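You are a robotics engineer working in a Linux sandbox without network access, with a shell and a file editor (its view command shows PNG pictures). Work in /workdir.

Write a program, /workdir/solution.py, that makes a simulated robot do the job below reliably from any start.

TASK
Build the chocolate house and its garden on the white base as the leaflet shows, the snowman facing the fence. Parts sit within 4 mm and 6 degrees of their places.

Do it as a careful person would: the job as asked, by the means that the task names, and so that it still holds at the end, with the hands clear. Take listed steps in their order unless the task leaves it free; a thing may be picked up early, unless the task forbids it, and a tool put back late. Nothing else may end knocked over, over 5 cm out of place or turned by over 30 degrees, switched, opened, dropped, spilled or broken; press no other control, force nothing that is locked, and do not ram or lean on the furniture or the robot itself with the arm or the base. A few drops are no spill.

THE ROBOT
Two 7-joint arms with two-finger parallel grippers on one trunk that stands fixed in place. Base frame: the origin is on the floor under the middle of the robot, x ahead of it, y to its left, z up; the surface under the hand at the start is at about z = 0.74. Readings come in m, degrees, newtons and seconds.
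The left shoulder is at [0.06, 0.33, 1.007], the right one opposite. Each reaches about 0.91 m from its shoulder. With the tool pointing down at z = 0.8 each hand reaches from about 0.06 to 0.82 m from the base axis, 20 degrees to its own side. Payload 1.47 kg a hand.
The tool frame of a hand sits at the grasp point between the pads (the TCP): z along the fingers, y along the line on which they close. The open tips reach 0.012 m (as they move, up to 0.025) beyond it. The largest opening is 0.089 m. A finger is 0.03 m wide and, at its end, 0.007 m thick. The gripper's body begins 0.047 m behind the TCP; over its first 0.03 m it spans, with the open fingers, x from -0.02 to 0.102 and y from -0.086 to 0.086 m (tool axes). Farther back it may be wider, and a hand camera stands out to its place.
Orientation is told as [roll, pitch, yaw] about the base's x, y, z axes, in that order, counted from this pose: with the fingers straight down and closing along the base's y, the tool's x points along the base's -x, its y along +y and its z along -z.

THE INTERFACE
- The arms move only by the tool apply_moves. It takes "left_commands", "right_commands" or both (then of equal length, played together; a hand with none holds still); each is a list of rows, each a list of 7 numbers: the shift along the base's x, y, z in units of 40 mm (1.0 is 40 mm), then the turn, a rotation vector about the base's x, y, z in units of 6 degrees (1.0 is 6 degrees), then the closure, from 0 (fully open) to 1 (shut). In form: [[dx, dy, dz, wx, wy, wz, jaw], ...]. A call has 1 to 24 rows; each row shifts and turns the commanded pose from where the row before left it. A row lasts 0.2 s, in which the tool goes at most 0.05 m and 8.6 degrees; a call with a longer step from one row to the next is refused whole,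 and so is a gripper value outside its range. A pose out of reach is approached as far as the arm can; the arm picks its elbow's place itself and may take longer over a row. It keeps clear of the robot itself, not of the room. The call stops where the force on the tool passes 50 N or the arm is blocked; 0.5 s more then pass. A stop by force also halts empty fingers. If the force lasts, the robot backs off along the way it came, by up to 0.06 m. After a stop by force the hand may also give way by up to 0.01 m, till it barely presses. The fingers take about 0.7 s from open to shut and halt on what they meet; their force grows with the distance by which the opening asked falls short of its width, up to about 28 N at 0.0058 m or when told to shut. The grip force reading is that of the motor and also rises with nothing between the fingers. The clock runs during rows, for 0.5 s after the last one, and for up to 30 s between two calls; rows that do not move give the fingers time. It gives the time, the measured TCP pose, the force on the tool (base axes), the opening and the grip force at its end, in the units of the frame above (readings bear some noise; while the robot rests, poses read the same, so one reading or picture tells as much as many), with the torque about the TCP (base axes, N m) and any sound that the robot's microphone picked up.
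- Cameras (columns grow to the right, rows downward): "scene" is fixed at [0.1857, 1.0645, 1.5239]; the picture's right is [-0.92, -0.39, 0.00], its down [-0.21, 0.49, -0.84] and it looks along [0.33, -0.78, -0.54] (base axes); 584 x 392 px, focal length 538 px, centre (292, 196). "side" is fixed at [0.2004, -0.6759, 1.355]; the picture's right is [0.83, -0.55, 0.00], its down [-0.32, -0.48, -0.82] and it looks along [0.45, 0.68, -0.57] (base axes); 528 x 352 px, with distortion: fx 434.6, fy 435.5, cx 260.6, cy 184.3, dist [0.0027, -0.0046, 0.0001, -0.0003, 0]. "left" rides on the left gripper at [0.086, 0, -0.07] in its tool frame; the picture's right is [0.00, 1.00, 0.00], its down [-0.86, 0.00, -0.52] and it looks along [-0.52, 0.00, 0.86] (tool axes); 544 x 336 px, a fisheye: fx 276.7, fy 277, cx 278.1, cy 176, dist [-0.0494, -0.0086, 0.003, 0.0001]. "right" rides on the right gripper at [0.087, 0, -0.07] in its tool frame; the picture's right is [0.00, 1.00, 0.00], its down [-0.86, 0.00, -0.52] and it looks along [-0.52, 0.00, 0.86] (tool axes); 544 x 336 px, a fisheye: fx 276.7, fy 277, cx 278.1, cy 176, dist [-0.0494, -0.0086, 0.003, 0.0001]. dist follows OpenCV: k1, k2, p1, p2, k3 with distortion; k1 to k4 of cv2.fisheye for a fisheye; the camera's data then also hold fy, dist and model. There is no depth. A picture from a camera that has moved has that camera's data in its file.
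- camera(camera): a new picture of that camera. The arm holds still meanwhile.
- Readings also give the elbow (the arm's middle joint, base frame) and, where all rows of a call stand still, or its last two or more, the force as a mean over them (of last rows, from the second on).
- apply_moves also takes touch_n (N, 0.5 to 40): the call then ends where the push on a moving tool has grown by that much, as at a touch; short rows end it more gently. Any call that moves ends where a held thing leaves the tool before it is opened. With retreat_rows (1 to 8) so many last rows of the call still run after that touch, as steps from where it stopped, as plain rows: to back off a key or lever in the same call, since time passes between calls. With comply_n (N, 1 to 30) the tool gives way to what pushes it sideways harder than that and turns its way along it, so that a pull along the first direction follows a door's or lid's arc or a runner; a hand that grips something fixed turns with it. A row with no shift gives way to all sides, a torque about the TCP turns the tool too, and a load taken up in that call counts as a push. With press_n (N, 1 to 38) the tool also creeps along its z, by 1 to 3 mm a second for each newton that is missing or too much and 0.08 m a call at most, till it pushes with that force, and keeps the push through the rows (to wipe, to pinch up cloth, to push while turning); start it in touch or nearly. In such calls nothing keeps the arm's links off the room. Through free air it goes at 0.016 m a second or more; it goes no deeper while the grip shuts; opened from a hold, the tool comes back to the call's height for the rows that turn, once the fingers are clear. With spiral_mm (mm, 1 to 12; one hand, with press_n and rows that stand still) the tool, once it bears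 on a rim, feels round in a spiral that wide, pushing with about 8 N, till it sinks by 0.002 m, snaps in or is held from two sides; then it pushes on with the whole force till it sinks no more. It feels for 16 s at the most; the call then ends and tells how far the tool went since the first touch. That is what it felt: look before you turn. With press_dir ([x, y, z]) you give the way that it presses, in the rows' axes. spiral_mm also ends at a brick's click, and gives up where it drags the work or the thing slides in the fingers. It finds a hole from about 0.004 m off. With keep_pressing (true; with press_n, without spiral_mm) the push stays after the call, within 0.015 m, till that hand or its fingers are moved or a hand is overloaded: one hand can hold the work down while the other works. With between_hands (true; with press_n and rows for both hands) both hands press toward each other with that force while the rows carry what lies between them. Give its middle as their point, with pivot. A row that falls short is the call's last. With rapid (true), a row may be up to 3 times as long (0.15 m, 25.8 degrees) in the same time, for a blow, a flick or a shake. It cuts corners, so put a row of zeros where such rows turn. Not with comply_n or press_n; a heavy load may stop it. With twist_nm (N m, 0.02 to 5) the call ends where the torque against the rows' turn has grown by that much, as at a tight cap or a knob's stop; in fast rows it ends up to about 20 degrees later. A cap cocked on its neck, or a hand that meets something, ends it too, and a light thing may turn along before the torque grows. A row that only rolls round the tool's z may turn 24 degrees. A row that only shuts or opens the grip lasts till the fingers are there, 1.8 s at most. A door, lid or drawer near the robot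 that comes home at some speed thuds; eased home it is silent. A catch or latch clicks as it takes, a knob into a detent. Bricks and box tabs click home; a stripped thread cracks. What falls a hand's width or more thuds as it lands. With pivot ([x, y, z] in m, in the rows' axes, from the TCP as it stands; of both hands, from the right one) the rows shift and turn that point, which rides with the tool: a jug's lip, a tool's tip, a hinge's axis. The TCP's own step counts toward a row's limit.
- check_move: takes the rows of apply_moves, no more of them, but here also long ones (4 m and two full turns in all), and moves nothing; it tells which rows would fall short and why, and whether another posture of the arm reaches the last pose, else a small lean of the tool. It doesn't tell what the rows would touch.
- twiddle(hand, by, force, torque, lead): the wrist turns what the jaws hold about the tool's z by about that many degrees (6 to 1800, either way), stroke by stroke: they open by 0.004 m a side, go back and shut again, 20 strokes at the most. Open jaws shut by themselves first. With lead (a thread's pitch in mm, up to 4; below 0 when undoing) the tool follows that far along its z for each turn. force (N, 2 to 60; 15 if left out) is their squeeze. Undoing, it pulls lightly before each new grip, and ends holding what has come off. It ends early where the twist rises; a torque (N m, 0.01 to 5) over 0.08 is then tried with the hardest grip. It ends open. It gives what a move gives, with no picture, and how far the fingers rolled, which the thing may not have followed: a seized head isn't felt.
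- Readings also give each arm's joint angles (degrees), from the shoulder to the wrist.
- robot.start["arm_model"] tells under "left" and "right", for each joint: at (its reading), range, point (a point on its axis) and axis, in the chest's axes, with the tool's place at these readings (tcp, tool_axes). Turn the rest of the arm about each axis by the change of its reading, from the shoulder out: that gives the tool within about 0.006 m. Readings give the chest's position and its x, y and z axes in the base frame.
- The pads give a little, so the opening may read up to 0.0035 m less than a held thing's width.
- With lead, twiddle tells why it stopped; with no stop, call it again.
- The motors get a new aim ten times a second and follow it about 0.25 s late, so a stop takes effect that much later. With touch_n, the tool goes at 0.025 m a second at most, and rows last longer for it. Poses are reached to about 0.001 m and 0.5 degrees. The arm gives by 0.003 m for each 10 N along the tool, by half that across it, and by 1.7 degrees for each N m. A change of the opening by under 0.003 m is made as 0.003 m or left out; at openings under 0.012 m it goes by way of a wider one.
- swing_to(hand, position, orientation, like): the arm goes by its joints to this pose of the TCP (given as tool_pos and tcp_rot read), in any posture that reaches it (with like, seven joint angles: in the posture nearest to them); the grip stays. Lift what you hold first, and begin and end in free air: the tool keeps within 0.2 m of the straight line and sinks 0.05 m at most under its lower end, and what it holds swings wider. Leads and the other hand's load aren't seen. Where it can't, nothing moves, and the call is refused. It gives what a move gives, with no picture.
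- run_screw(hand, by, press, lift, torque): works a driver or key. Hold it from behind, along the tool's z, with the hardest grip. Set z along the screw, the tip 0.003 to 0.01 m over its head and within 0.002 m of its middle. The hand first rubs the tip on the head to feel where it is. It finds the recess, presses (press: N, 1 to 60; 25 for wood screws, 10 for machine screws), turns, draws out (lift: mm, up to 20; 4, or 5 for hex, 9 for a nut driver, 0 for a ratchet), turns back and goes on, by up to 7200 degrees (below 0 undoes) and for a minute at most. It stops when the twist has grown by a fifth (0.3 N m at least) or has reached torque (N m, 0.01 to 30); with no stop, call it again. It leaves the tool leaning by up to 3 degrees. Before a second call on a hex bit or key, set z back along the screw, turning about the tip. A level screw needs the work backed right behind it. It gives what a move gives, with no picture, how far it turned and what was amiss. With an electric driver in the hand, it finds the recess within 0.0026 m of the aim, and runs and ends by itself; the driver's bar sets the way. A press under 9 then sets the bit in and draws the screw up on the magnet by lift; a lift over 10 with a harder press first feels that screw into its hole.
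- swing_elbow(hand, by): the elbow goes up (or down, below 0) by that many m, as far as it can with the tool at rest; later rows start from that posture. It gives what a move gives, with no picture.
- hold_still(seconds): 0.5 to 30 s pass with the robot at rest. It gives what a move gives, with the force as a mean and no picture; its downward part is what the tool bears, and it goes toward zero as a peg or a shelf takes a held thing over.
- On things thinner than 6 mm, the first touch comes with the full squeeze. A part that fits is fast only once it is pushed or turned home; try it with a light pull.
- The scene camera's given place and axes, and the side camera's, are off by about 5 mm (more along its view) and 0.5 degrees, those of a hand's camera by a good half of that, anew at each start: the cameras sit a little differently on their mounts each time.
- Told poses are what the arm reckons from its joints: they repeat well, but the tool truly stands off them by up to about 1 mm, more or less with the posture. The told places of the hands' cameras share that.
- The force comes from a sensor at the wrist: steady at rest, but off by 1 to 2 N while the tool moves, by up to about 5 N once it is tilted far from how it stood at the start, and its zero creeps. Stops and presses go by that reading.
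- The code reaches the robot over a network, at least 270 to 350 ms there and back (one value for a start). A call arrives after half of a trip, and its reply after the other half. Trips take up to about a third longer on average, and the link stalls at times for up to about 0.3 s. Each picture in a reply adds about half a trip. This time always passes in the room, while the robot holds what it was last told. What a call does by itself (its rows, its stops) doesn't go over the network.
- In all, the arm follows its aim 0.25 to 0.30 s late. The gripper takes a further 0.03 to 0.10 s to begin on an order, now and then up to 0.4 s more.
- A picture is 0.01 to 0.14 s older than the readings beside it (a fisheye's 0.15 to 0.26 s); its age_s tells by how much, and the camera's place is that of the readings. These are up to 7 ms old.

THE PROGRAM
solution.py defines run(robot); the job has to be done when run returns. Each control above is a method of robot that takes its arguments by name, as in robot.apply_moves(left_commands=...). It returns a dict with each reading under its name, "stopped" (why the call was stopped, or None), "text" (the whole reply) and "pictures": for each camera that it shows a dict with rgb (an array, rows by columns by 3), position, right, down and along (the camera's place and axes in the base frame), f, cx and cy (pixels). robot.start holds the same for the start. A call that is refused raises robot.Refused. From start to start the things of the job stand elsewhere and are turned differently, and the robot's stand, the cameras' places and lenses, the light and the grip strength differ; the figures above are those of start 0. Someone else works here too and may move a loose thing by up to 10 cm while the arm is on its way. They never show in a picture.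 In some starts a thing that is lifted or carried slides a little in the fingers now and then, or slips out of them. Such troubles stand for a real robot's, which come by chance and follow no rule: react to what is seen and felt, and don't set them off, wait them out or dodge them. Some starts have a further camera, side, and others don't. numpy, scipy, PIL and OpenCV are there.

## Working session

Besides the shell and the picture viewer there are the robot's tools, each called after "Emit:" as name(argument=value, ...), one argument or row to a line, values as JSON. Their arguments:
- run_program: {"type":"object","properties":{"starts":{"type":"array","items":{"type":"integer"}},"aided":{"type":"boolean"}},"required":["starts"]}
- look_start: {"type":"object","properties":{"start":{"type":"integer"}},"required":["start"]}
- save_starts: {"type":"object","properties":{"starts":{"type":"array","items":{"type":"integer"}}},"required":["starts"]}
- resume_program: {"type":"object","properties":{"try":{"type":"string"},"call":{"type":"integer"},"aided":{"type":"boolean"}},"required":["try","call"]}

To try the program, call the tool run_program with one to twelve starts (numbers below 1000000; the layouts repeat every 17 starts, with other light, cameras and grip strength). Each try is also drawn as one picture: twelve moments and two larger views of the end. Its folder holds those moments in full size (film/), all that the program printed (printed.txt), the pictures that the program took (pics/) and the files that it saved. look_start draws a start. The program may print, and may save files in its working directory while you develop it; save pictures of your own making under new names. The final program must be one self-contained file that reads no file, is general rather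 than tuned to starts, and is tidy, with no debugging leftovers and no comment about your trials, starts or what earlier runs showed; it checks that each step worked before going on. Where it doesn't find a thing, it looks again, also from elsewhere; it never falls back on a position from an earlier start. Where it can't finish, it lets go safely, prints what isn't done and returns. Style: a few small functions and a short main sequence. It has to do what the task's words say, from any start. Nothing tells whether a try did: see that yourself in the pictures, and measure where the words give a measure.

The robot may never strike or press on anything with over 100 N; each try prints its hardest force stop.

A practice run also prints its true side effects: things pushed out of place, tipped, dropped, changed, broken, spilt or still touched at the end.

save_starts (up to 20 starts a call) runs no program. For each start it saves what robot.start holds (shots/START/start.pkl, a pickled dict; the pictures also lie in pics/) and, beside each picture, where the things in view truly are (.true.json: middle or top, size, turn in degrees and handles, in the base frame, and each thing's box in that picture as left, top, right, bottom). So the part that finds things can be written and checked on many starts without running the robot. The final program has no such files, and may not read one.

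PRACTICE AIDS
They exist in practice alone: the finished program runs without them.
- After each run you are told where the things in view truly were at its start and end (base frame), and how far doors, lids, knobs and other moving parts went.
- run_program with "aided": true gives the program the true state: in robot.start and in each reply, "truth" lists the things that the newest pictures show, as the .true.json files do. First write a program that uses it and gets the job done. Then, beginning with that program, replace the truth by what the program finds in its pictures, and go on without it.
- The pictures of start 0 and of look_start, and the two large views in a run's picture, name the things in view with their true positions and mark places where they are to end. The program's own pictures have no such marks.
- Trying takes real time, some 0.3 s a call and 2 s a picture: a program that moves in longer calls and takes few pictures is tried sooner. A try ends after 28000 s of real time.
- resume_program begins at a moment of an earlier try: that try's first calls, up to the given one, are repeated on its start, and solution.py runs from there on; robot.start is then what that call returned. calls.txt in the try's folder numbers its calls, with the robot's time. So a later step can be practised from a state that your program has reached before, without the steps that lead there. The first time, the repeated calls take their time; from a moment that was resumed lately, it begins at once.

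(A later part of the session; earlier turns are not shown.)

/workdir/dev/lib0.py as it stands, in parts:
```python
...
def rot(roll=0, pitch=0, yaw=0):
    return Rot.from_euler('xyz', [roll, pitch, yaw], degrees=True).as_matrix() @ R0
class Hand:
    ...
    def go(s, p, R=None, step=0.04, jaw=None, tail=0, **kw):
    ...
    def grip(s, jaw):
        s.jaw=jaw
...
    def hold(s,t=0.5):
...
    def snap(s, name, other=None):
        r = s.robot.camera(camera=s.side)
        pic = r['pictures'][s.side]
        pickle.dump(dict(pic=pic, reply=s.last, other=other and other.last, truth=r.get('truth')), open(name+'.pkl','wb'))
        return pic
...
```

View /workdir/v/m1.png

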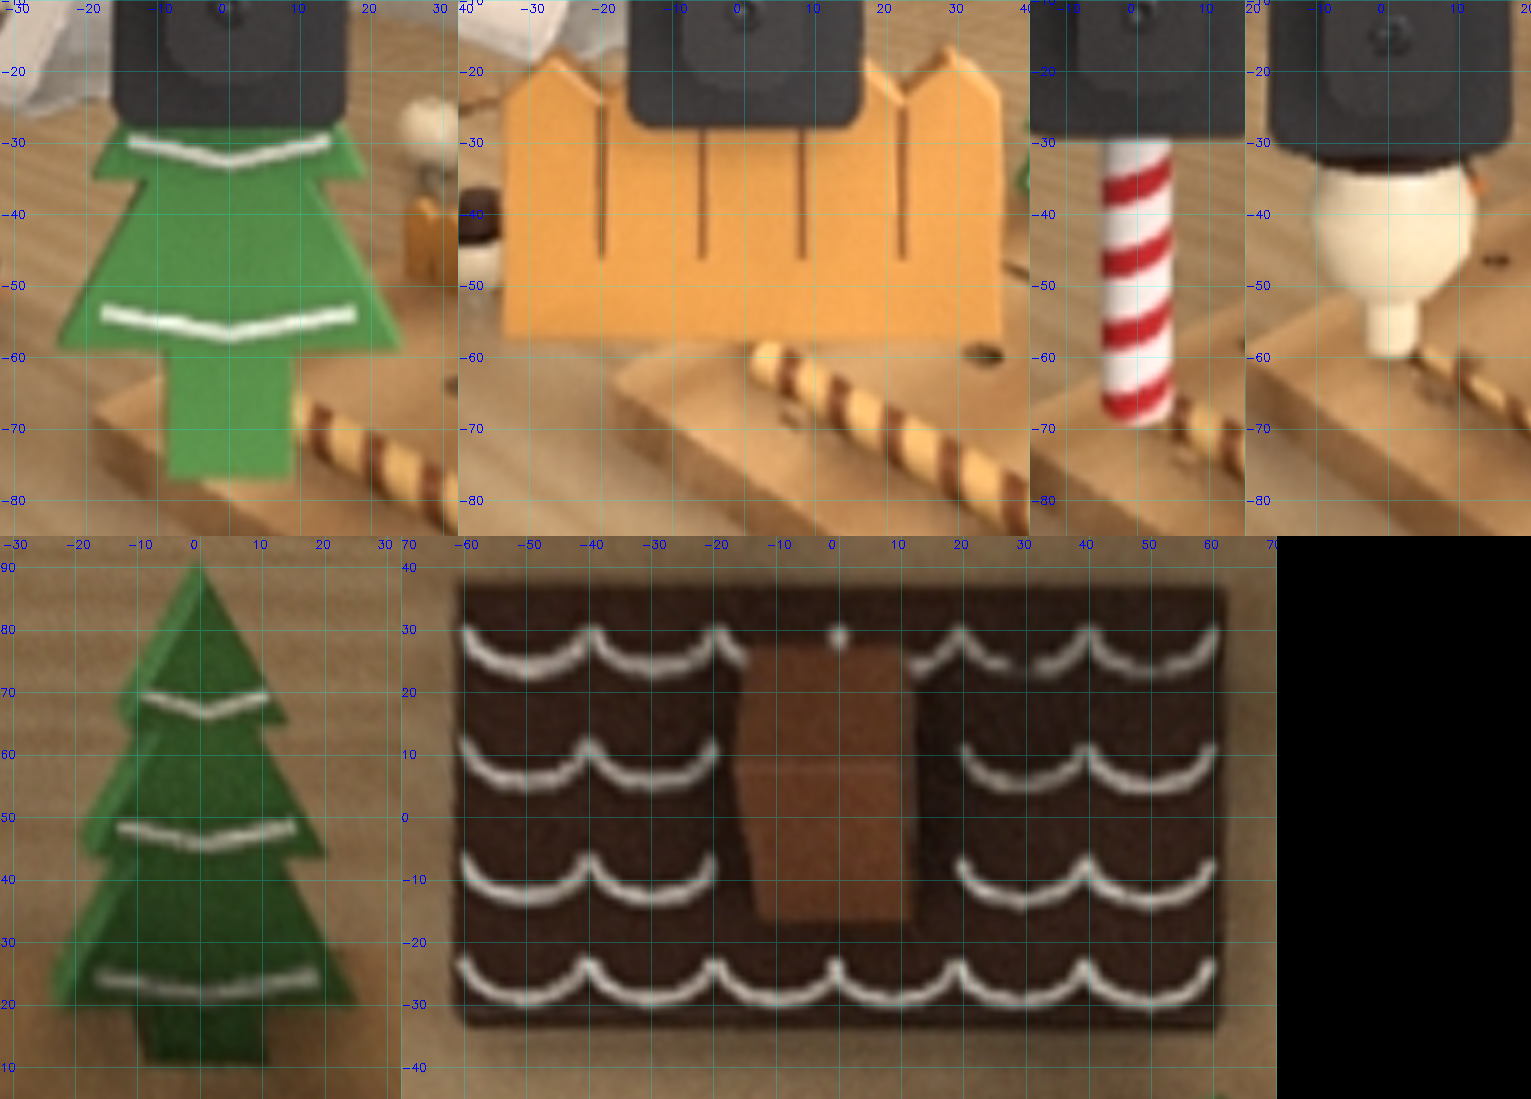

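Emit:
run_program(
  starts=[0],
)

```text
start 0: the program ran to its end; ended at 155 s after 109 calls; force stops 0; side effects: none; picture: runs/007_start0/film.png
truly, at the start (base frame, m): snow base middle [0.586, 0.114, 0.748], turned -95.0 degrees; gable wall middle [0.588, 0.344, 0.796], turned -91.0 degrees; gable wall middle [0.546, 0.345, 0.796], turned -91.0 degrees; side wall middle [0.504, 0.345, 0.776], turned -91.0 degrees; side wall middle [0.462, 0.346, 0.776], turned -91.0 degrees; door slab middle [0.42, 0.346, 0.774], turned -91.0 degrees; fir tree middle [0.686, -0.099, 0.79], turned -90.0 degrees; fir tree middle [0.687, -0.193, 0.79], turned -90.0 degrees; fence panel middle [0.642, -0.1, 0.766], turned -90.0 degrees; fence panel middle [0.643, -0.194, 0.766], turned -90.0 degrees; roof slab middle [0.767, -0.052, 0.755], turned 180.0 degrees; candy stick middle [0.59, -0.075, 0.776], turned -90.0 degrees; roof slab middle [0.763, 0.105, 0.755], turned -161.0 degrees; candy stick middle [0.59, -0.121, 0.776], turned -90.0 degrees; wafer roll middle [0.532, -0.147, 0.762], turned 0.0 degrees; snowman body middle [0.758, -0.299, 0.759], turned 118.0 degrees
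truly, at the end (base frame, m): snow base middle [0.586, 0.114, 0.748], turned -95.0 degrees; gable wall middle [0.588, 0.344, 0.796], turned -91.0 degrees; gable wall middle [0.546, 0.345, 0.796], turned -91.0 degrees; side wall middle [0.504, 0.345, 0.776], turned -91.0 degrees; side wall middle [0.462, 0.346, 0.776], turned -91.0 degrees; door slab middle [0.42, 0.346, 0.774], turned -91.0 degrees; fir tree middle [0.686, -0.099, 0.79], turned -90.0 degrees; fir tree middle [0.686, -0.193, 0.79], turned -90.0 degrees; fence panel middle [0.642, -0.1, 0.766], turned -90.0 degrees; fence panel middle [0.642, -0.194, 0.766], turned -90.0 degrees; roof slab middle [0.767, -0.052, 0.755], turned 180.0 degrees; candy stick middle [0.59, -0.075, 0.776], turned -90.0 degrees; roof slab middle [0.763, 0.105, 0.755], turned -161.0 degrees; candy stick middle [0.59, -0.121, 0.776], turned -90.0 degrees; wafer roll middle [0.532, -0.147, 0.762], turned -180.0 degrees; snowman body middle [0.758, -0.3, 0.759], turned 118.0 degrees
02, 0.01, 0.01] w 0.0349 0.1 t 129.2 
right grip [ 0.758  -0.2995  0.778 ] err [-0.1  0.  -0.3] [-0.1  0.4  0. ] F [0.1, -0.1, -0.3] T [0.02, 0.01, 0.0] w 0.0457 0.2 t 130.5 
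right go [ 0.758  -0.2995  0.778 ] err [-0.1  0.  -0.3] [-0.1  0.4  0. ] F [0.1, 0.0, -0.3] T [0.0, 0.01, 0.01] w 0.0457 0.0 t 131.6 
ask body 34
right grip [ 0.758  -0.2995  0.778 ] err [-0.1  0.  -0.3] [-0.1  0.4  0. ] F [0.1, -0.1, -0.2] T [0.02, 0.02, 0.01] w 0.0346 0.8 t 132.9 
right hold [ 0.758  -0.2995  0.778 ] err [-0.1  0.  -0.3] [-0.1  0.4  0. ] F [0.1, 0.0, -0.2] T [0.0, 0.02, 0.01] w 0.0346 0.9 t 134.3 
right grip [ 0.758  -0.2995  0.778 ] err [-0.1  0.  -0.3] [-0.1  0.4  0. ] F [0.0, -0.2, -0.2] T [0.04, 0.0, 0.01] w 0.0461 0.0 t 135.6 
right go [ 0.758  -0.2995  0.778 ] err [-0.1  0.  -0.3] [-0.1  0.4  0. ] F [0.1, 0.0, -0.2] T [0.01, 0.02, 0.01] w 0.0461 0.0 t 136.7 
ask body 33
right grip [ 0.758  -0.2995  0.778 ] err [-0.2  0.  -0.1] [-0.1  0.4  0. ] F [0.0, 0.1, -0.3] T [0.0, 0.01, 0.01] w 0.0338 1.4 t 138.6 stopped in row 1 (right hand): the held thing left the tool;
right hold [ 0.758  -0.2995  0.778 ] err [-0.1  0.  -0.1] [-0.1  0.4  0. ] F [0.0, 0.0, -0.3] T [0.01, 0.01, 0.01] w 0.0338 1.8 t 139.9 
right grip [ 0.758  -0.2995  0.778 ] err [-0.1  0.  -0.1] [-0.1  0.4  0. ] F [0.1, 0.1, -0.2] T [0.0, 0.01, 0.0] w 0.0457 0.0 t 141.2 
right go [ 0.758  -0.2995  0.778 ] err [-0.1  0.  -0.2] [-0.1  0.4  0. ] F [0.1, 0.1, -0.3] T [-0.01, 0.02, 0.0] w 0.0457 0.1 t 142.4 
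ask body 32
right grip [ 0.758  -0.2995  0.778 ] err [-0.1  0.  -0.1] [-0.1  0.4  0. ] F [0.1, -0.1, -0.2] T [0.01, 0.03, 0.01] w 0.0335 3.8 t 143.7 
right hold [ 0.758  -0.2995  0.778 ] err [-0.1  0.  -0.1] [-0.1  0.4  0. ] F [0.1, -0.1, -0.2] T [0.01, 0.0, 0.0] w 0.0335 3.5 t 145.0 
right go [ 0.758  -0.2995  0.793 ] err [ 0.2 -0.2  0.5] [-0.1  0.3  0. ] F [0.0, 0.1, -0.5] T [0.0, 0.0, 0.0] w 0.0335 2.8 t 147.2 
right go [ 0.758  -0.2995  0.776 ] err [0.1 0.  1.9] [-0.1  0.4  0. ] F [-0.2, 0.0, 0.3] T [-0.01, -0.01, 0.0] w 0.0335 3.4 t 150.6 stopped in row 9 (right hand): the force on the tool changed
right grip [ 0.758  -0.2995  0.7779] err [ 0.2  0.  -0.1] [-0.1  0.4  0. ] F [0.0, 0.1, -0.2] T [0.0, 0.0, 0.0] w 0.0461 0.1 t 151.9 
right go [ 0.758  -0.2995  0.778 ] err [ 0.2  0.  -0.1] [-0.1  0.4  0. ] F [-0.1, 0.1, 0.0] T [-0.02, -0.01, -0.01] w 0.0461 0.1 t 153.1 
right go [ 0.758  -0.2995  0.9   ] err [-0.2  0.  -0.2] [-0.1  0.3  0. ] F [-0.1, 0.1, 0.6] T [0.0, -0.02, 0.01] w 0.0461 0.1 t 154.9
```

```bash
cd /workdir; grep -A1 --no-group-separator 'ask' runs/007_start0/printed.txt | sed 's/.* w /w /' | paste - - | cut -c1-120; grep 'stopped' runs/007_start0/printed.txt | sed 's/ T \[[^]]*\]//'| cut -c1-170
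```

```text
ask wafer 15	w 0.0148 0.0 t 10.5 
ask wafer 14	w 0.0137 0.3 t 15.6 
ask wafer 13.5	w 0.014 0.2 t 20.7 
ask wafer 13	w 0.013 0.6 t 25.8 
ask wafer 12.5	w 0.013 0.6 t 30.9 
ask wafer 12	w 0.0119 0.2 t 36.1 
ask wafer 11.5	w 0.0115 1.0 t 41.2 
ask head 16	w 0.0158 0.7 t 53.7 
ask head 15	w 0.0155 1.7 t 58.8 
ask head 14.5	w 0.0144 21.5 t 69.5 
ask head 14	w 0.0148 0.1 t 75.3 stopped in row 1 (right hand): the held thing left the tool;
ask head 13.5	w 0.0144 2.0 t 80.4 
ask head 13	w 0.0144 3.8 t 86.2 
ask head 12.5	w 0.0144 4.7 t 96.9 
ask body 37	w 0.0367 0.1 t 117.7 
ask body 36	w 0.0356 0.0 t 122.7 
ask body 35	w 0.0349 0.0 t 127.8 
ask body 34	w 0.0346 0.8 t 132.9 
ask body 33	w 0.0338 1.4 t 138.6 stopped in row 1 (right hand): the held thing left the tool;
ask body 32	w 0.0335 3.8 t 143.7 
right go [ 0.5115 -0.3298  0.796 ] err [0.6 0.  1.9] [ 0.2 -0.1  0.1] F [-0.1, -0.2, -0.1] w 0.0155 1.5 t 65.8 stopped in row 9 (right hand): the force on the tool change
right grip [ 0.5115 -0.3298  0.798 ] err [ 0.7 -0.1  0. ] [ 0.2 -0.1  0.1] F [0.0, -0.2, -0.1] w 0.0148 0.1 t 75.3 stopped in row 1 (right hand): the held thing left the 
right go [ 0.5115 -0.3298  0.796 ] err [0.9 0.3 2. ] [ 0.2 -0.1  0.1] F [-0.4, 0.0, -0.3] w 0.0144 2.9 t 93.2 stopped in row 9 (right hand): the force on the tool changed
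right go [ 0.5115 -0.3298  0.796 ] err [ 0.8 -0.2  1.9] [ 0.2 -0.1  0.1] F [0.1, -0.1, -0.3] w 0.0144 5.6 t 104.0 stopped in row 9 (right hand): the force on the tool cha
right grip [ 0.758  -0.2995  0.778 ] err [-0.2  0.  -0.1] [-0.1  0.4  0. ] F [0.0, 0.1, -0.3] w 0.0338 1.4 t 138.6 stopped in row 1 (right hand): the held thing left the 
right go [ 0.758  -0.2995  0.776 ] err [0.1 0.  1.9] [-0.1  0.4  0. ] F [-0.2, 0.0, 0.3] w 0.0335 3.4 t 150.6 stopped in row 9 (right hand): the force on the tool changed
```

```bash
cd /workdir; cat > dev/e7.py <<'EOF'
def extra(r):
    return [l for l in r['text'].split('\n') if not l.startswith(('left_','right_','chest','time_s','left joints','right joints'))]
def run(robot):
    L = Hand(robot,'left'); Rr = Hand(robot,'right')
    L.log=Rr.log=lambda *a:None
    L.go([0.40,0.3,1.0],rot(0,0,0))
    J=lambda w:1-w/88.9
    for name,xy,z,yaw,pitch,w0,ws in (('wafer',[0.532,-0.147],0.7825,-90,0,22,(11,10.5,10,9.5,9,8.5,8,7,6)),('head',[0.5115,-0.3298],0.798,-110,0,26,(13,12,11,10,9,8))):
        R=rot(0,pitch,yaw)
        Rr.go(xy+[0.90],R,jaw=J(w0)); Rr.go(xy+[z+0.04],R)
        Rr.go(xy+[z],R,step=0.01,touch_n=5)
        for w in ws:
            r0=Rr.grip(J(w)); r=Rr.hold()
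            print('ask',name,w,r0['right_gripper_width'],r0['right_grip_force'],r['right_gripper_width'],r['right_grip_force'],extra(r0),extra(r))
            Rr.snap(f'{name}_{w}')
            Rr.grip(J(w0))
        Rr.go(xy+[0.90],R)
    Rr.go([0.35,-0.3,1.0],rot())
    xy=[0.461,0.346]; z=0.812; R=rot(0,0,89)
    L.go(xy+[0.95],R,jaw=0.76); L.go(xy+[0.85],R); L.go(xy+[z],R,step=0.01,touch_n=5); L.grip(1.0); L.go(xy+[z+0.02],R,step=0.004); L.go(xy+[0.9],R)
    a=np.radians(-95.4); ex=np.array([np.cos(a),np.sin(a),0]); ey=np.array([-np.sin(a),np.cos(a),0]); o=np.array([0.585,0.1137,0])
    c=o-0.0465*ex+0.022*ey; R=rot(0,0,-5.4)
    L.go(c+[0,0,0.9],R)
    def tryit(dx,dy):
        p=c+ex*dy*1e-3+ey*dx*1e-3
        L.go(p+[0,0,0.826],R); r0=L.hold(); d0=np.array(r0['left_tool_pos'])-c
        r=L.go(p+[0,0,0.810],R,step=0.002,touch_n=6); d=np.array(r['left_tool_pos'])-c
        print('off',dx,dy,'pre along %.1f across %.1f'%(d0@ey*1e3,d0@ex*1e3),'post %.1f %.1f z %.1f'%(d@ey*1e3,d@ex*1e3,d[2]*1e3),r['left_tcp_rot'],r['left_wrist_force'],r['left_torque'])
        L.go(p+[0,0,0.826],R,step=0.005)
    for dy in np.arange(-2.4,2.5,0.4): tryit(0,round(dy,1))
    for dx in np.arange(-2.4,2.5,0.4): tryit(round(dx,1),0)
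    L.hold(); L.snap('hover')
EOF
cat dev/lib0.py dev/e7.py > solution.py
```

```text
(no output)
```

Emit:
run_program(
  starts=[0],
)

```text
start 0: the program ran to its end; ended at 264 s after 183 calls; force stops 0; side effects: house ridge broken; house wall is still touched; picture: runs/008_start0/film.png
truly, at the start (base frame, m): snow base middle [0.586, 0.114, 0.748], turned -95.0 degrees; gable wall middle [0.588, 0.344, 0.796], turned -91.0 degrees; gable wall middle [0.546, 0.345, 0.796], turned -91.0 degrees; side wall middle [0.504, 0.345, 0.776], turned -91.0 degrees; side wall middle [0.462, 0.346, 0.776], turned -91.0 degrees; door slab middle [0.42, 0.346, 0.774], turned -91.0 degrees; fir tree middle [0.686, -0.099, 0.79], turned -90.0 degrees; fir tree middle [0.687, -0.193, 0.79], turned -90.0 degrees; fence panel middle [0.642, -0.1, 0.766], turned -90.0 degrees; fence panel middle [0.643, -0.194, 0.766], turned -90.0 degrees; roof slab middle [0.767, -0.052, 0.755], turned 180.0 degrees; candy stick middle [0.59, -0.075, 0.776], turned -90.0 degrees; roof slab middle [0.763, 0.105, 0.755], turned -161.0 degrees; candy stick middle [0.59, -0.121, 0.776], turned -90.0 degrees; wafer roll middle [0.532, -0.147, 0.762], turned 0.0 degrees; snowman body middle [0.758, -0.299, 0.759], turned 118.0 degrees
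truly, at the end (base frame, m): snow base middle [0.584, 0.113, 0.748], turned -95.0 degrees; gable wall middle [0.588, 0.344, 0.796], turned -91.0 degrees; gable wall middle [0.546, 0.345, 0.796], turned -91.0 degrees; side wall middle [0.504, 0.345, 0.776], turned -91.0 degrees; side wall middle [0.613, 0.158, 0.791], turned 175.0 degrees; door slab middle [0.42, 0.346, 0.774], turned -91.0 degrees; fir tree middle [0.686, -0.1, 0.79], turned -90.0 degrees; fir tree middle [0.686, -0.194, 0.79], turned -90.0 degrees; fence panel middle [0.642, -0.1, 0.766], turned -90.0 degrees; fence panel middle [0.642, -0.194, 0.766], turned -90.0 degrees; roof slab middle [0.767, -0.052, 0.755], turned 180.0 degrees; candy stick middle [0.59, -0.075, 0.776], turned -90.0 degrees; roof slab middle [0.763, 0.105, 0.755], turned -161.0 degrees; candy stick middle [0.59, -0.121, 0.776], turned -90.0 degrees; wafer roll middle [0.534, -0.147, 0.761], turned -180.0 degrees; snowman body middle [0.758, -0.299, 0.759], turned 118.0 degrees
.02, 0.01]
off 0 -0.8 pre along 1.3 across 0.1 post 0.7 -0.0 z 820.7 [0.2, 0.2, -5.1] [-1.4, 0.0, 0.0] [0.06, -0.04, 0.0]
off 0 -0.4 pre along 1.3 across 0.2 post 1.1 0.0 z 820.7 [0.2, 0.1, -5.1] [-0.3, -0.2, -0.3] [0.03, -0.04, -0.01]
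off 0 -0.0 pre along 1.8 across 0.5 post 1.3 0.6 z 811.6 [0.3, 0.1, -5.1] [-1.9, 1.0, 2.4] [0.09, 0.02, -0.02]
off 0 0.4 pre along 1.1 across 1.2 post 1.0 0.8 z 819.8 [0.2, 0.1, -5.1] [-0.3, -0.1, -0.5] [0.09, -0.03, -0.02]
off 0 0.8 pre along 1.8 across 1.9 post 2.0 1.9 z 821.6 [0.2, 0.1, -5.1] [-0.1, -0.1, 0.9] [0.04, 0.01, -0.01]
off 0 1.2 pre along 1.1 across 2.1 post 1.9 2.4 z 821.5 [0.2, 0.0, -5.1] [-0.2, -0.4, 1.0] [0.07, -0.02, -0.01]
off 0 1.6 pre along 1.6 across 2.1 post 2.1 2.3 z 821.4 [0.2, 0.0, -5.1] [-0.3, -0.2, 0.9] [0.05, -0.03, 0.0]
off 0 2.0 pre along 1.3 across 2.7 post 1.7 3.0 z 821.4 [0.2, 0.0, -5.1] [-0.1, -0.1, 0.9] [0.02, -0.03, 0.0]
off 0 2.4 pre along 1.6 across 2.9 post 2.3 3.6 z 821.5 [0.2, 0.0, -5.1] [-0.2, -0.1, 0.5] [0.03, -0.05, 0.0]
off -2.4 0 pre along -0.9 across 1.1 post 0.4 0.6 z 811.6 [0.3, 0.0, -5.1] [1.7, 0.7, 3.2] [0.1, -0.02, -0.04]
off -2.0 0 pre along -3.8 across 0.4 post -2.5 -0.1 z 811.6 [-0.4, 0.0, -5.5] [0.8, 0.4, 1.0] [0.06, -0.09, 0.04]
off -1.6 0 pre along -3.3 across 0.1 post -2.7 -0.2 z 811.6 [-0.4, 0.1, -5.5] [-1.7, 0.1, 3.6] [0.09, -0.02, 0.01]
off -1.2 0 pre along -2.7 across -0.2 post -2.1 -0.1 z 820.2 [-0.4, 0.1, -5.5] [-0.3, 0.0, -0.4] [0.07, -0.06, 0.01]
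off -0.8 0 pre along -2.5 across 0.2 post -2.1 0.0 z 820.3 [-0.4, 0.1, -5.5] [-0.2, -0.2, -0.6] [0.07, -0.03, 0.01]
off -0.4 0 pre along -2.4 across -0.1 post -1.9 -0.2 z 820.4 [-0.5, 0.1, -5.5] [-0.4, -0.3, 0.1] [0.07, -0.02, 0.0]
off -0.0 0 pre along -1.0 across 0.0 post -0.1 0.1 z 821.4 [-0.5, -0.2, -5.5] [-0.1, -0.3, 0.3] [0.05, -0.06, 0.0]
off 0.4 0 pre along -0.4 across -0.2 post 0.6 0.4 z 821.5 [-0.4, -0.2, -5.5] [-0.3, 0.0, 1.4] [0.05, -0.05, 0.01]
off 0.8 0 pre along -0.3 across -0.5 post 0.3 0.3 z 821.1 [-0.5, -0.5, -5.5] [-0.3, -0.4, 1.1] [0.08, -0.02, 0.01]
off 1.2 0 pre along -0.4 across -0.4 post 0.2 -0.2 z 821.1 [-0.3, -0.3, -5.5] [-0.1, -0.3, 1.0] [0.06, -0.06, 0.0]
off 1.6 0 pre along -0.0 across -0.3 post 1.0 0.1 z 821.1 [-0.2, -0.3, -5.4] [0.0, -0.2, 1.3] [0.12, -0.14, 0.01]
off 2.0 0 pre along 0.5 across 0.1 post 1.4 0.1 z 821.0 [-0.3, -0.4, -5.5] [0.1, -0.5, 1.3] [0.05, -0.16, 0.0]
off 2.4 0 pre along 0.8 across -0.2 post 1.5 -0.1 z 821.0 [-0.3, -0.6, -5.5] [-0.2, -0.4, 1.0] [0.06, -0.12, 0.0]
```

```bash
cd /workdir; ls; ls dev runs; grep -n "ask" runs/008_start0/printed.txt | head -60
```

```text
dev
pics
runs
shots
solution.py
start0
v
dev:
ba.py
ba2.py
cam.py
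e1.py
e2.py
e3.py
e4.py
e5.py
e6.py
e7.py
kin.py
lib0.py
show.py

runs:
002_start0
003_start0
004_start0
005_start0
006_start0
007_start0
008_start0
1:ask wafer 11 0.0115 1.9 0.0115 1.6 [] []
2:ask wafer 10.5 0.0115 2.0 0.0115 2.4 [] []
3:ask wafer 10 0.0108 1.3 0.0104 0.7 ['stopped in row 1 (right hand): the held thing left the tool; the commanded pose is now the measured one'] []
4:ask wafer 9.5 0.0104 3.0 0.0104 3.3 [] []
5:ask wafer 9 0.0101 4.0 0.0101 3.7 [] []
6:ask wafer 8.5 0.0097 6.6 0.0097 6.7 [] []
7:ask wafer 8 0.0086 10.9 0.0083 9.9 [] []
8:ask wafer 7 0.0083 10.9 0.0083 10.0 [] []
9:ask wafer 6 0.0068 17.8 0.0061 15.9 [] []
10:ask head 13 0.0151 8.2 0.0151 8.1 [] []
11:ask head 12 0.0151 10.7 0.0151 10.1 [] []
12:ask head 11 0.0151 13.5 0.0151 13.4 [] []
13:ask head 10 0.0148 18.4 0.0148 18.1 [] []
14:ask head 9 0.0137 15.5 0.0137 15.9 [] []
15:ask head 8 0.0137 19.6 0.0137 19.0 [] []
```

```bash
cd /workdir; cat dev/lib0.py; cat dev/cam.py; cat dev/kin.py
```

```text
import numpy as np, cv2, pickle, time
from scipy.spatial.transform import Rotation as Rot
R0 = np.diag([-1.0, 1.0, -1.0])
def rot(roll=0, pitch=0, yaw=0):
    return Rot.from_euler('xyz', [roll, pitch, yaw], degrees=True).as_matrix() @ R0
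class Hand:
    def __init__(s, robot, side):
        s.robot, s.side = robot, side
        s.sync(robot.start); s.jaw = 0.0 if robot.start[side+'_gripper_width']>0.08 else 1-robot.start[side+'_gripper_width']/0.089
    def sync(s, r):
        s.last = r
        s.p = np.array(r[s.side+'_tool_pos']); s.R = rot(*r[s.side+'_tcp_rot'])
    def rows(s, p, R, step=0.04, turn=7.5, jaw=None):
        dp = np.array(p)-s.p; rv = Rot.from_matrix(R@s.R.T).as_rotvec(degrees=True)
        n = int(max(1, np.ceil(np.linalg.norm(dp)/step), np.ceil(np.linalg.norm(rv)/turn)))
        if jaw is not None: s.jaw = jaw
        return [list(dp/n/0.04)+list(rv/n/6)+[s.jaw] for _ in range(n)]
    def log(s, tag, p, R):
        r=s.last; S=s.side
        print(S, tag, np.round(p,4), 'err', np.round((s.p-p)*1e3,1), Rot.from_matrix(s.R@R.T).as_rotvec(degrees=True).round(1), 'F', r[S+'_wrist_force'], 'T', r[S+'_torque'], 'w', r[S+'_gripper_width'], r[S+'_grip_force'], 't', r['time_s'], (r['stopped'] or '')[:60])
    def go(s, p, R=None, step=0.04, jaw=None, tail=0, **kw):
        R = s.R if R is None else R; p=np.array(p,float)
        rows = s.rows(p, R, step, jaw=jaw)+[[0]*6+[s.jaw]]*tail
        for i in range(0, len(rows), 24):
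            r = s.robot.apply_moves(**{s.side+'_commands': [[float(v) for v in q] for q in rows[i:i+24]]}, **kw)
            if r['stopped']: break
        p0=s.p; s.sync(r); s.log('go',p,R)
        if r['stopped'] and 'line' in r['stopped']:
            d=(p-p0)/np.linalg.norm(p-p0); s.p=p0+d*((s.p-p0)@d); s.R=R
        elif np.linalg.norm(s.p-p)<0.003 and Rot.from_matrix(s.R@R.T).magnitude()<0.02: s.p,s.R=p,R
        return r
    def grip(s, jaw):
        s.jaw=jaw
        r=s.robot.apply_moves(**{s.side+'_commands': [[0,0,0,0,0,0,float(jaw)]]}); p,R=s.p,s.R; s.sync(r); s.log('grip',p,R); s.p,s.R=p,R; return r
    def hold(s,t=0.5):
        r=s.robot.hold_still(seconds=t); p,R=s.p,s.R; s.sync(r); s.log('hold',p,R); s.p,s.R=p,R; return r
    def snap(s, name, other=None):
        r = s.robot.camera(camera=s.side)
        pic = r['pictures'][s.side]
        pickle.dump(dict(pic=pic, reply=s.last, other=other and other.last, truth=r.get('truth')), open(name+'.pkl','wb'))
        return pic
def show(r,*names):
    for t in r['truth']:
        if t['name'] in names: print('   truth',t['name'],t['centre'],t['yaw'],t['tilt'],t['foot_top_z'])
CAM_P = np.array([0.0865,0,-0.07])
def aim(target, dist, yaw, pitch, dv=0):
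    R = Rot.from_euler('z',yaw,degrees=True).as_matrix()@rot(0,pitch,0)
    a=np.radians(31.1-dv)
    along = R@np.array([-np.sin(a),0,np.cos(a)])
    return np.array(target)-along*dist-R@CAM_P, R
import numpy as np, cv2, pickle
from scipy.spatial.transform import Rotation as Rot
from scipy import ndimage as ndi
from scipy.optimize import least_squares
def load(run,n): return pickle.load(open(f'/workdir/runs/{run}/{n}.pkl','rb'))
class View:
    def __init__(s,pic,corr=None):
        s.rgb=pic['rgb']; s.pic=pic
        A=np.array([pic['right'],pic['down'],pic['along']],float).T
        u,_,vt=np.linalg.svd(A); s.A0=u@vt; s.c0=np.array(pic['position'],float)
        s.f=np.array([pic['f'],pic.get('fy',pic['f'])]); s.cc=np.array([pic['cx'],pic['cy']])
        s.k=np.array(pic.get('dist',[0,0,0,0,0])); s.fish=pic.get('model')=='fisheye'
        s.set(np.zeros(6) if corr is None else corr)
    def set(s,corr):
        s.c=s.c0+s.A0@corr[:3]; s.A=s.A0@Rot.from_rotvec(corr[3:6]).as_matrix()
    def proj(s,P):
        q=(np.asarray(P,float)-s.c)@s.A
        r=np.hypot(q[...,0],q[...,1])+1e-12
        if s.fish:
            t=np.arctan2(r,q[...,2]); t2=t*t; k=s.k
            d=t*(1+t2*(k[0]+t2*(k[1]+t2*(k[2]+t2*k[3]))))
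            return q[...,:2]*(d/r)[...,None]*s.f+s.cc
        x=q[...,:2]/q[...,2:]; r2=(x*x).sum(-1,keepdims=True)
        return x*(1+s.k[0]*r2+s.k[1]*r2*r2)*s.f+s.cc
    def ray(s,uv):
        x=(np.asarray(uv,float)-s.cc)/s.f; d=np.hypot(x[...,0],x[...,1])+1e-12
        if s.fish:
            t=d.copy(); k=s.k
            for _ in range(8):
                t2=t*t; t=d/(1+t2*(k[0]+t2*(k[1]+t2*(k[2]+t2*k[3]))))
            q=np.concatenate([x*(np.sin(t)/d)[...,None],np.cos(t)[...,None]],-1)
        else:
            q=np.concatenate([x,np.ones_like(d)[...,None]],-1); q/=np.linalg.norm(q,axis=-1,keepdims=True)
        return q@s.A.T
    def onz(s,uv,z):
        d=s.ray(uv); return s.c+d*((z-s.c[2])/d[...,2])[...,None]
    def rect(s,o,ex,ey,xr,yr,res):
        xs=np.arange(xr[0],xr[1]+1e-9,res); ys=np.arange(yr[1],yr[0]-1e-9,-res)
        P=np.array(o)+xs[None,:,None]*np.array(ex)+ys[:,None,None]*np.array(ey)
        uv=s.proj(P).astype(np.float32)
        return cv2.remap(s.rgb,uv[...,0],uv[...,1],cv2.INTER_CUBIC)
def grid(im,xr,yr,res,step=0.01):
    im=np.ascontiguousarray(im[:,:,::-1]); ov=im.copy()
    for x in np.arange(np.ceil(xr[0]/step-1e-6),xr[1]/step+1e-6)*step:
        u=int(round((x-xr[0])/res)); cv2.line(ov,(u,0),(u,im.shape[0]),(255,255,0),1)
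    for y in np.arange(np.ceil(yr[0]/step-1e-6),yr[1]/step+1e-6)*step:
        v=int(round((yr[1]-y)/res)); cv2.line(ov,(0,v),(im.shape[1],v),(255,255,0),1)
    im=cv2.addWeighted(im,0.75,ov,0.25,0)
    for x in np.arange(np.ceil(xr[0]/step-1e-6),xr[1]/step+1e-6)*step:
        cv2.putText(im,str(int(round(x*1000))),(int((x-xr[0])/res)-10,12),0,0.38,(255,0,0),1)
    for y in np.arange(np.ceil(yr[0]/step-1e-6),yr[1]/step+1e-6)*step:
        cv2.putText(im,str(int(round(y*1000))),(0,int((yr[1]-y)/res)+4),0,0.38,(255,0,0),1)
    return im
import numpy as np, pickle
from scipy.spatial.transform import Rotation as Rot
R0=np.diag([-1.,1,-1])
def rot(r=0,p=0,y=0): return Rot.from_euler('xyz',[r,p,y],degrees=True).as_matrix()@R0
def axrot(a,t):
    K=np.array([[0,-a[2],a[1]],[a[2],0,-a[0]],[-a[1],a[0],0]]); return np.eye(3)+np.sin(t)*K+(1-np.cos(t))*K@K
class Kin:
    def __init__(s,st,side):
        m=st['arm_model'][side]; C=np.array(st['chest axes']).T; c=np.array(st['chest position'])
        s.at=np.radians(m['at']); s.lim=np.radians(m['range']); s.pt=np.array(m['point'])@C.T+c; s.ax=np.array(m['axis'])@C.T
        s.ax/=np.linalg.norm(s.ax,axis=1,keepdims=True)
        s.p=C@np.array(m['tcp'])+c; s.R=C@np.array(m['tool_axes']).T
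    def fk(s,q):
        R=np.eye(3); t=np.zeros(3); P=[];A=[]
        for i in range(7):
            P.append(R@s.pt[i]+t); A.append(R@s.ax[i])
            Q=axrot(s.ax[i],q[i]-s.at[i]); t=t+R@(s.pt[i]-Q@s.pt[i]); R=R@Q
        return R@s.p+t,R@s.R,np.array(P),np.array(A)
if __name__=='__main__':
    st=pickle.load(open('/workdir/shots/0/start.pkl','rb'))
    import glob
    for side in ('left','right'):
        k=Kin(st,side)
        p,R,P,A=k.fk(np.zeros(7)); print(side,'zero',p.round(4),R.round(3).tolist()); print(P.round(4),A.round(3))
    for f in sorted(glob.glob('/workdir/runs/003_start0/*.pkl'))[::4]:
        r=pickle.load(open(f,'rb'))['reply']
        for side in ('left','right'):
            if side+'_joint angles' not in r: print(f,list(r)); continue
            k=Kin(st,side); p,R,P,A=k.fk(np.radians(r[side+'_joint angles']))
            print(side,((p-r[side+'_tool_pos'])*1e3).round(1),Rot.from_matrix(R@rot(*r[side+'_tcp_rot']).T).as_rotvec(degrees=True).round(2))
```

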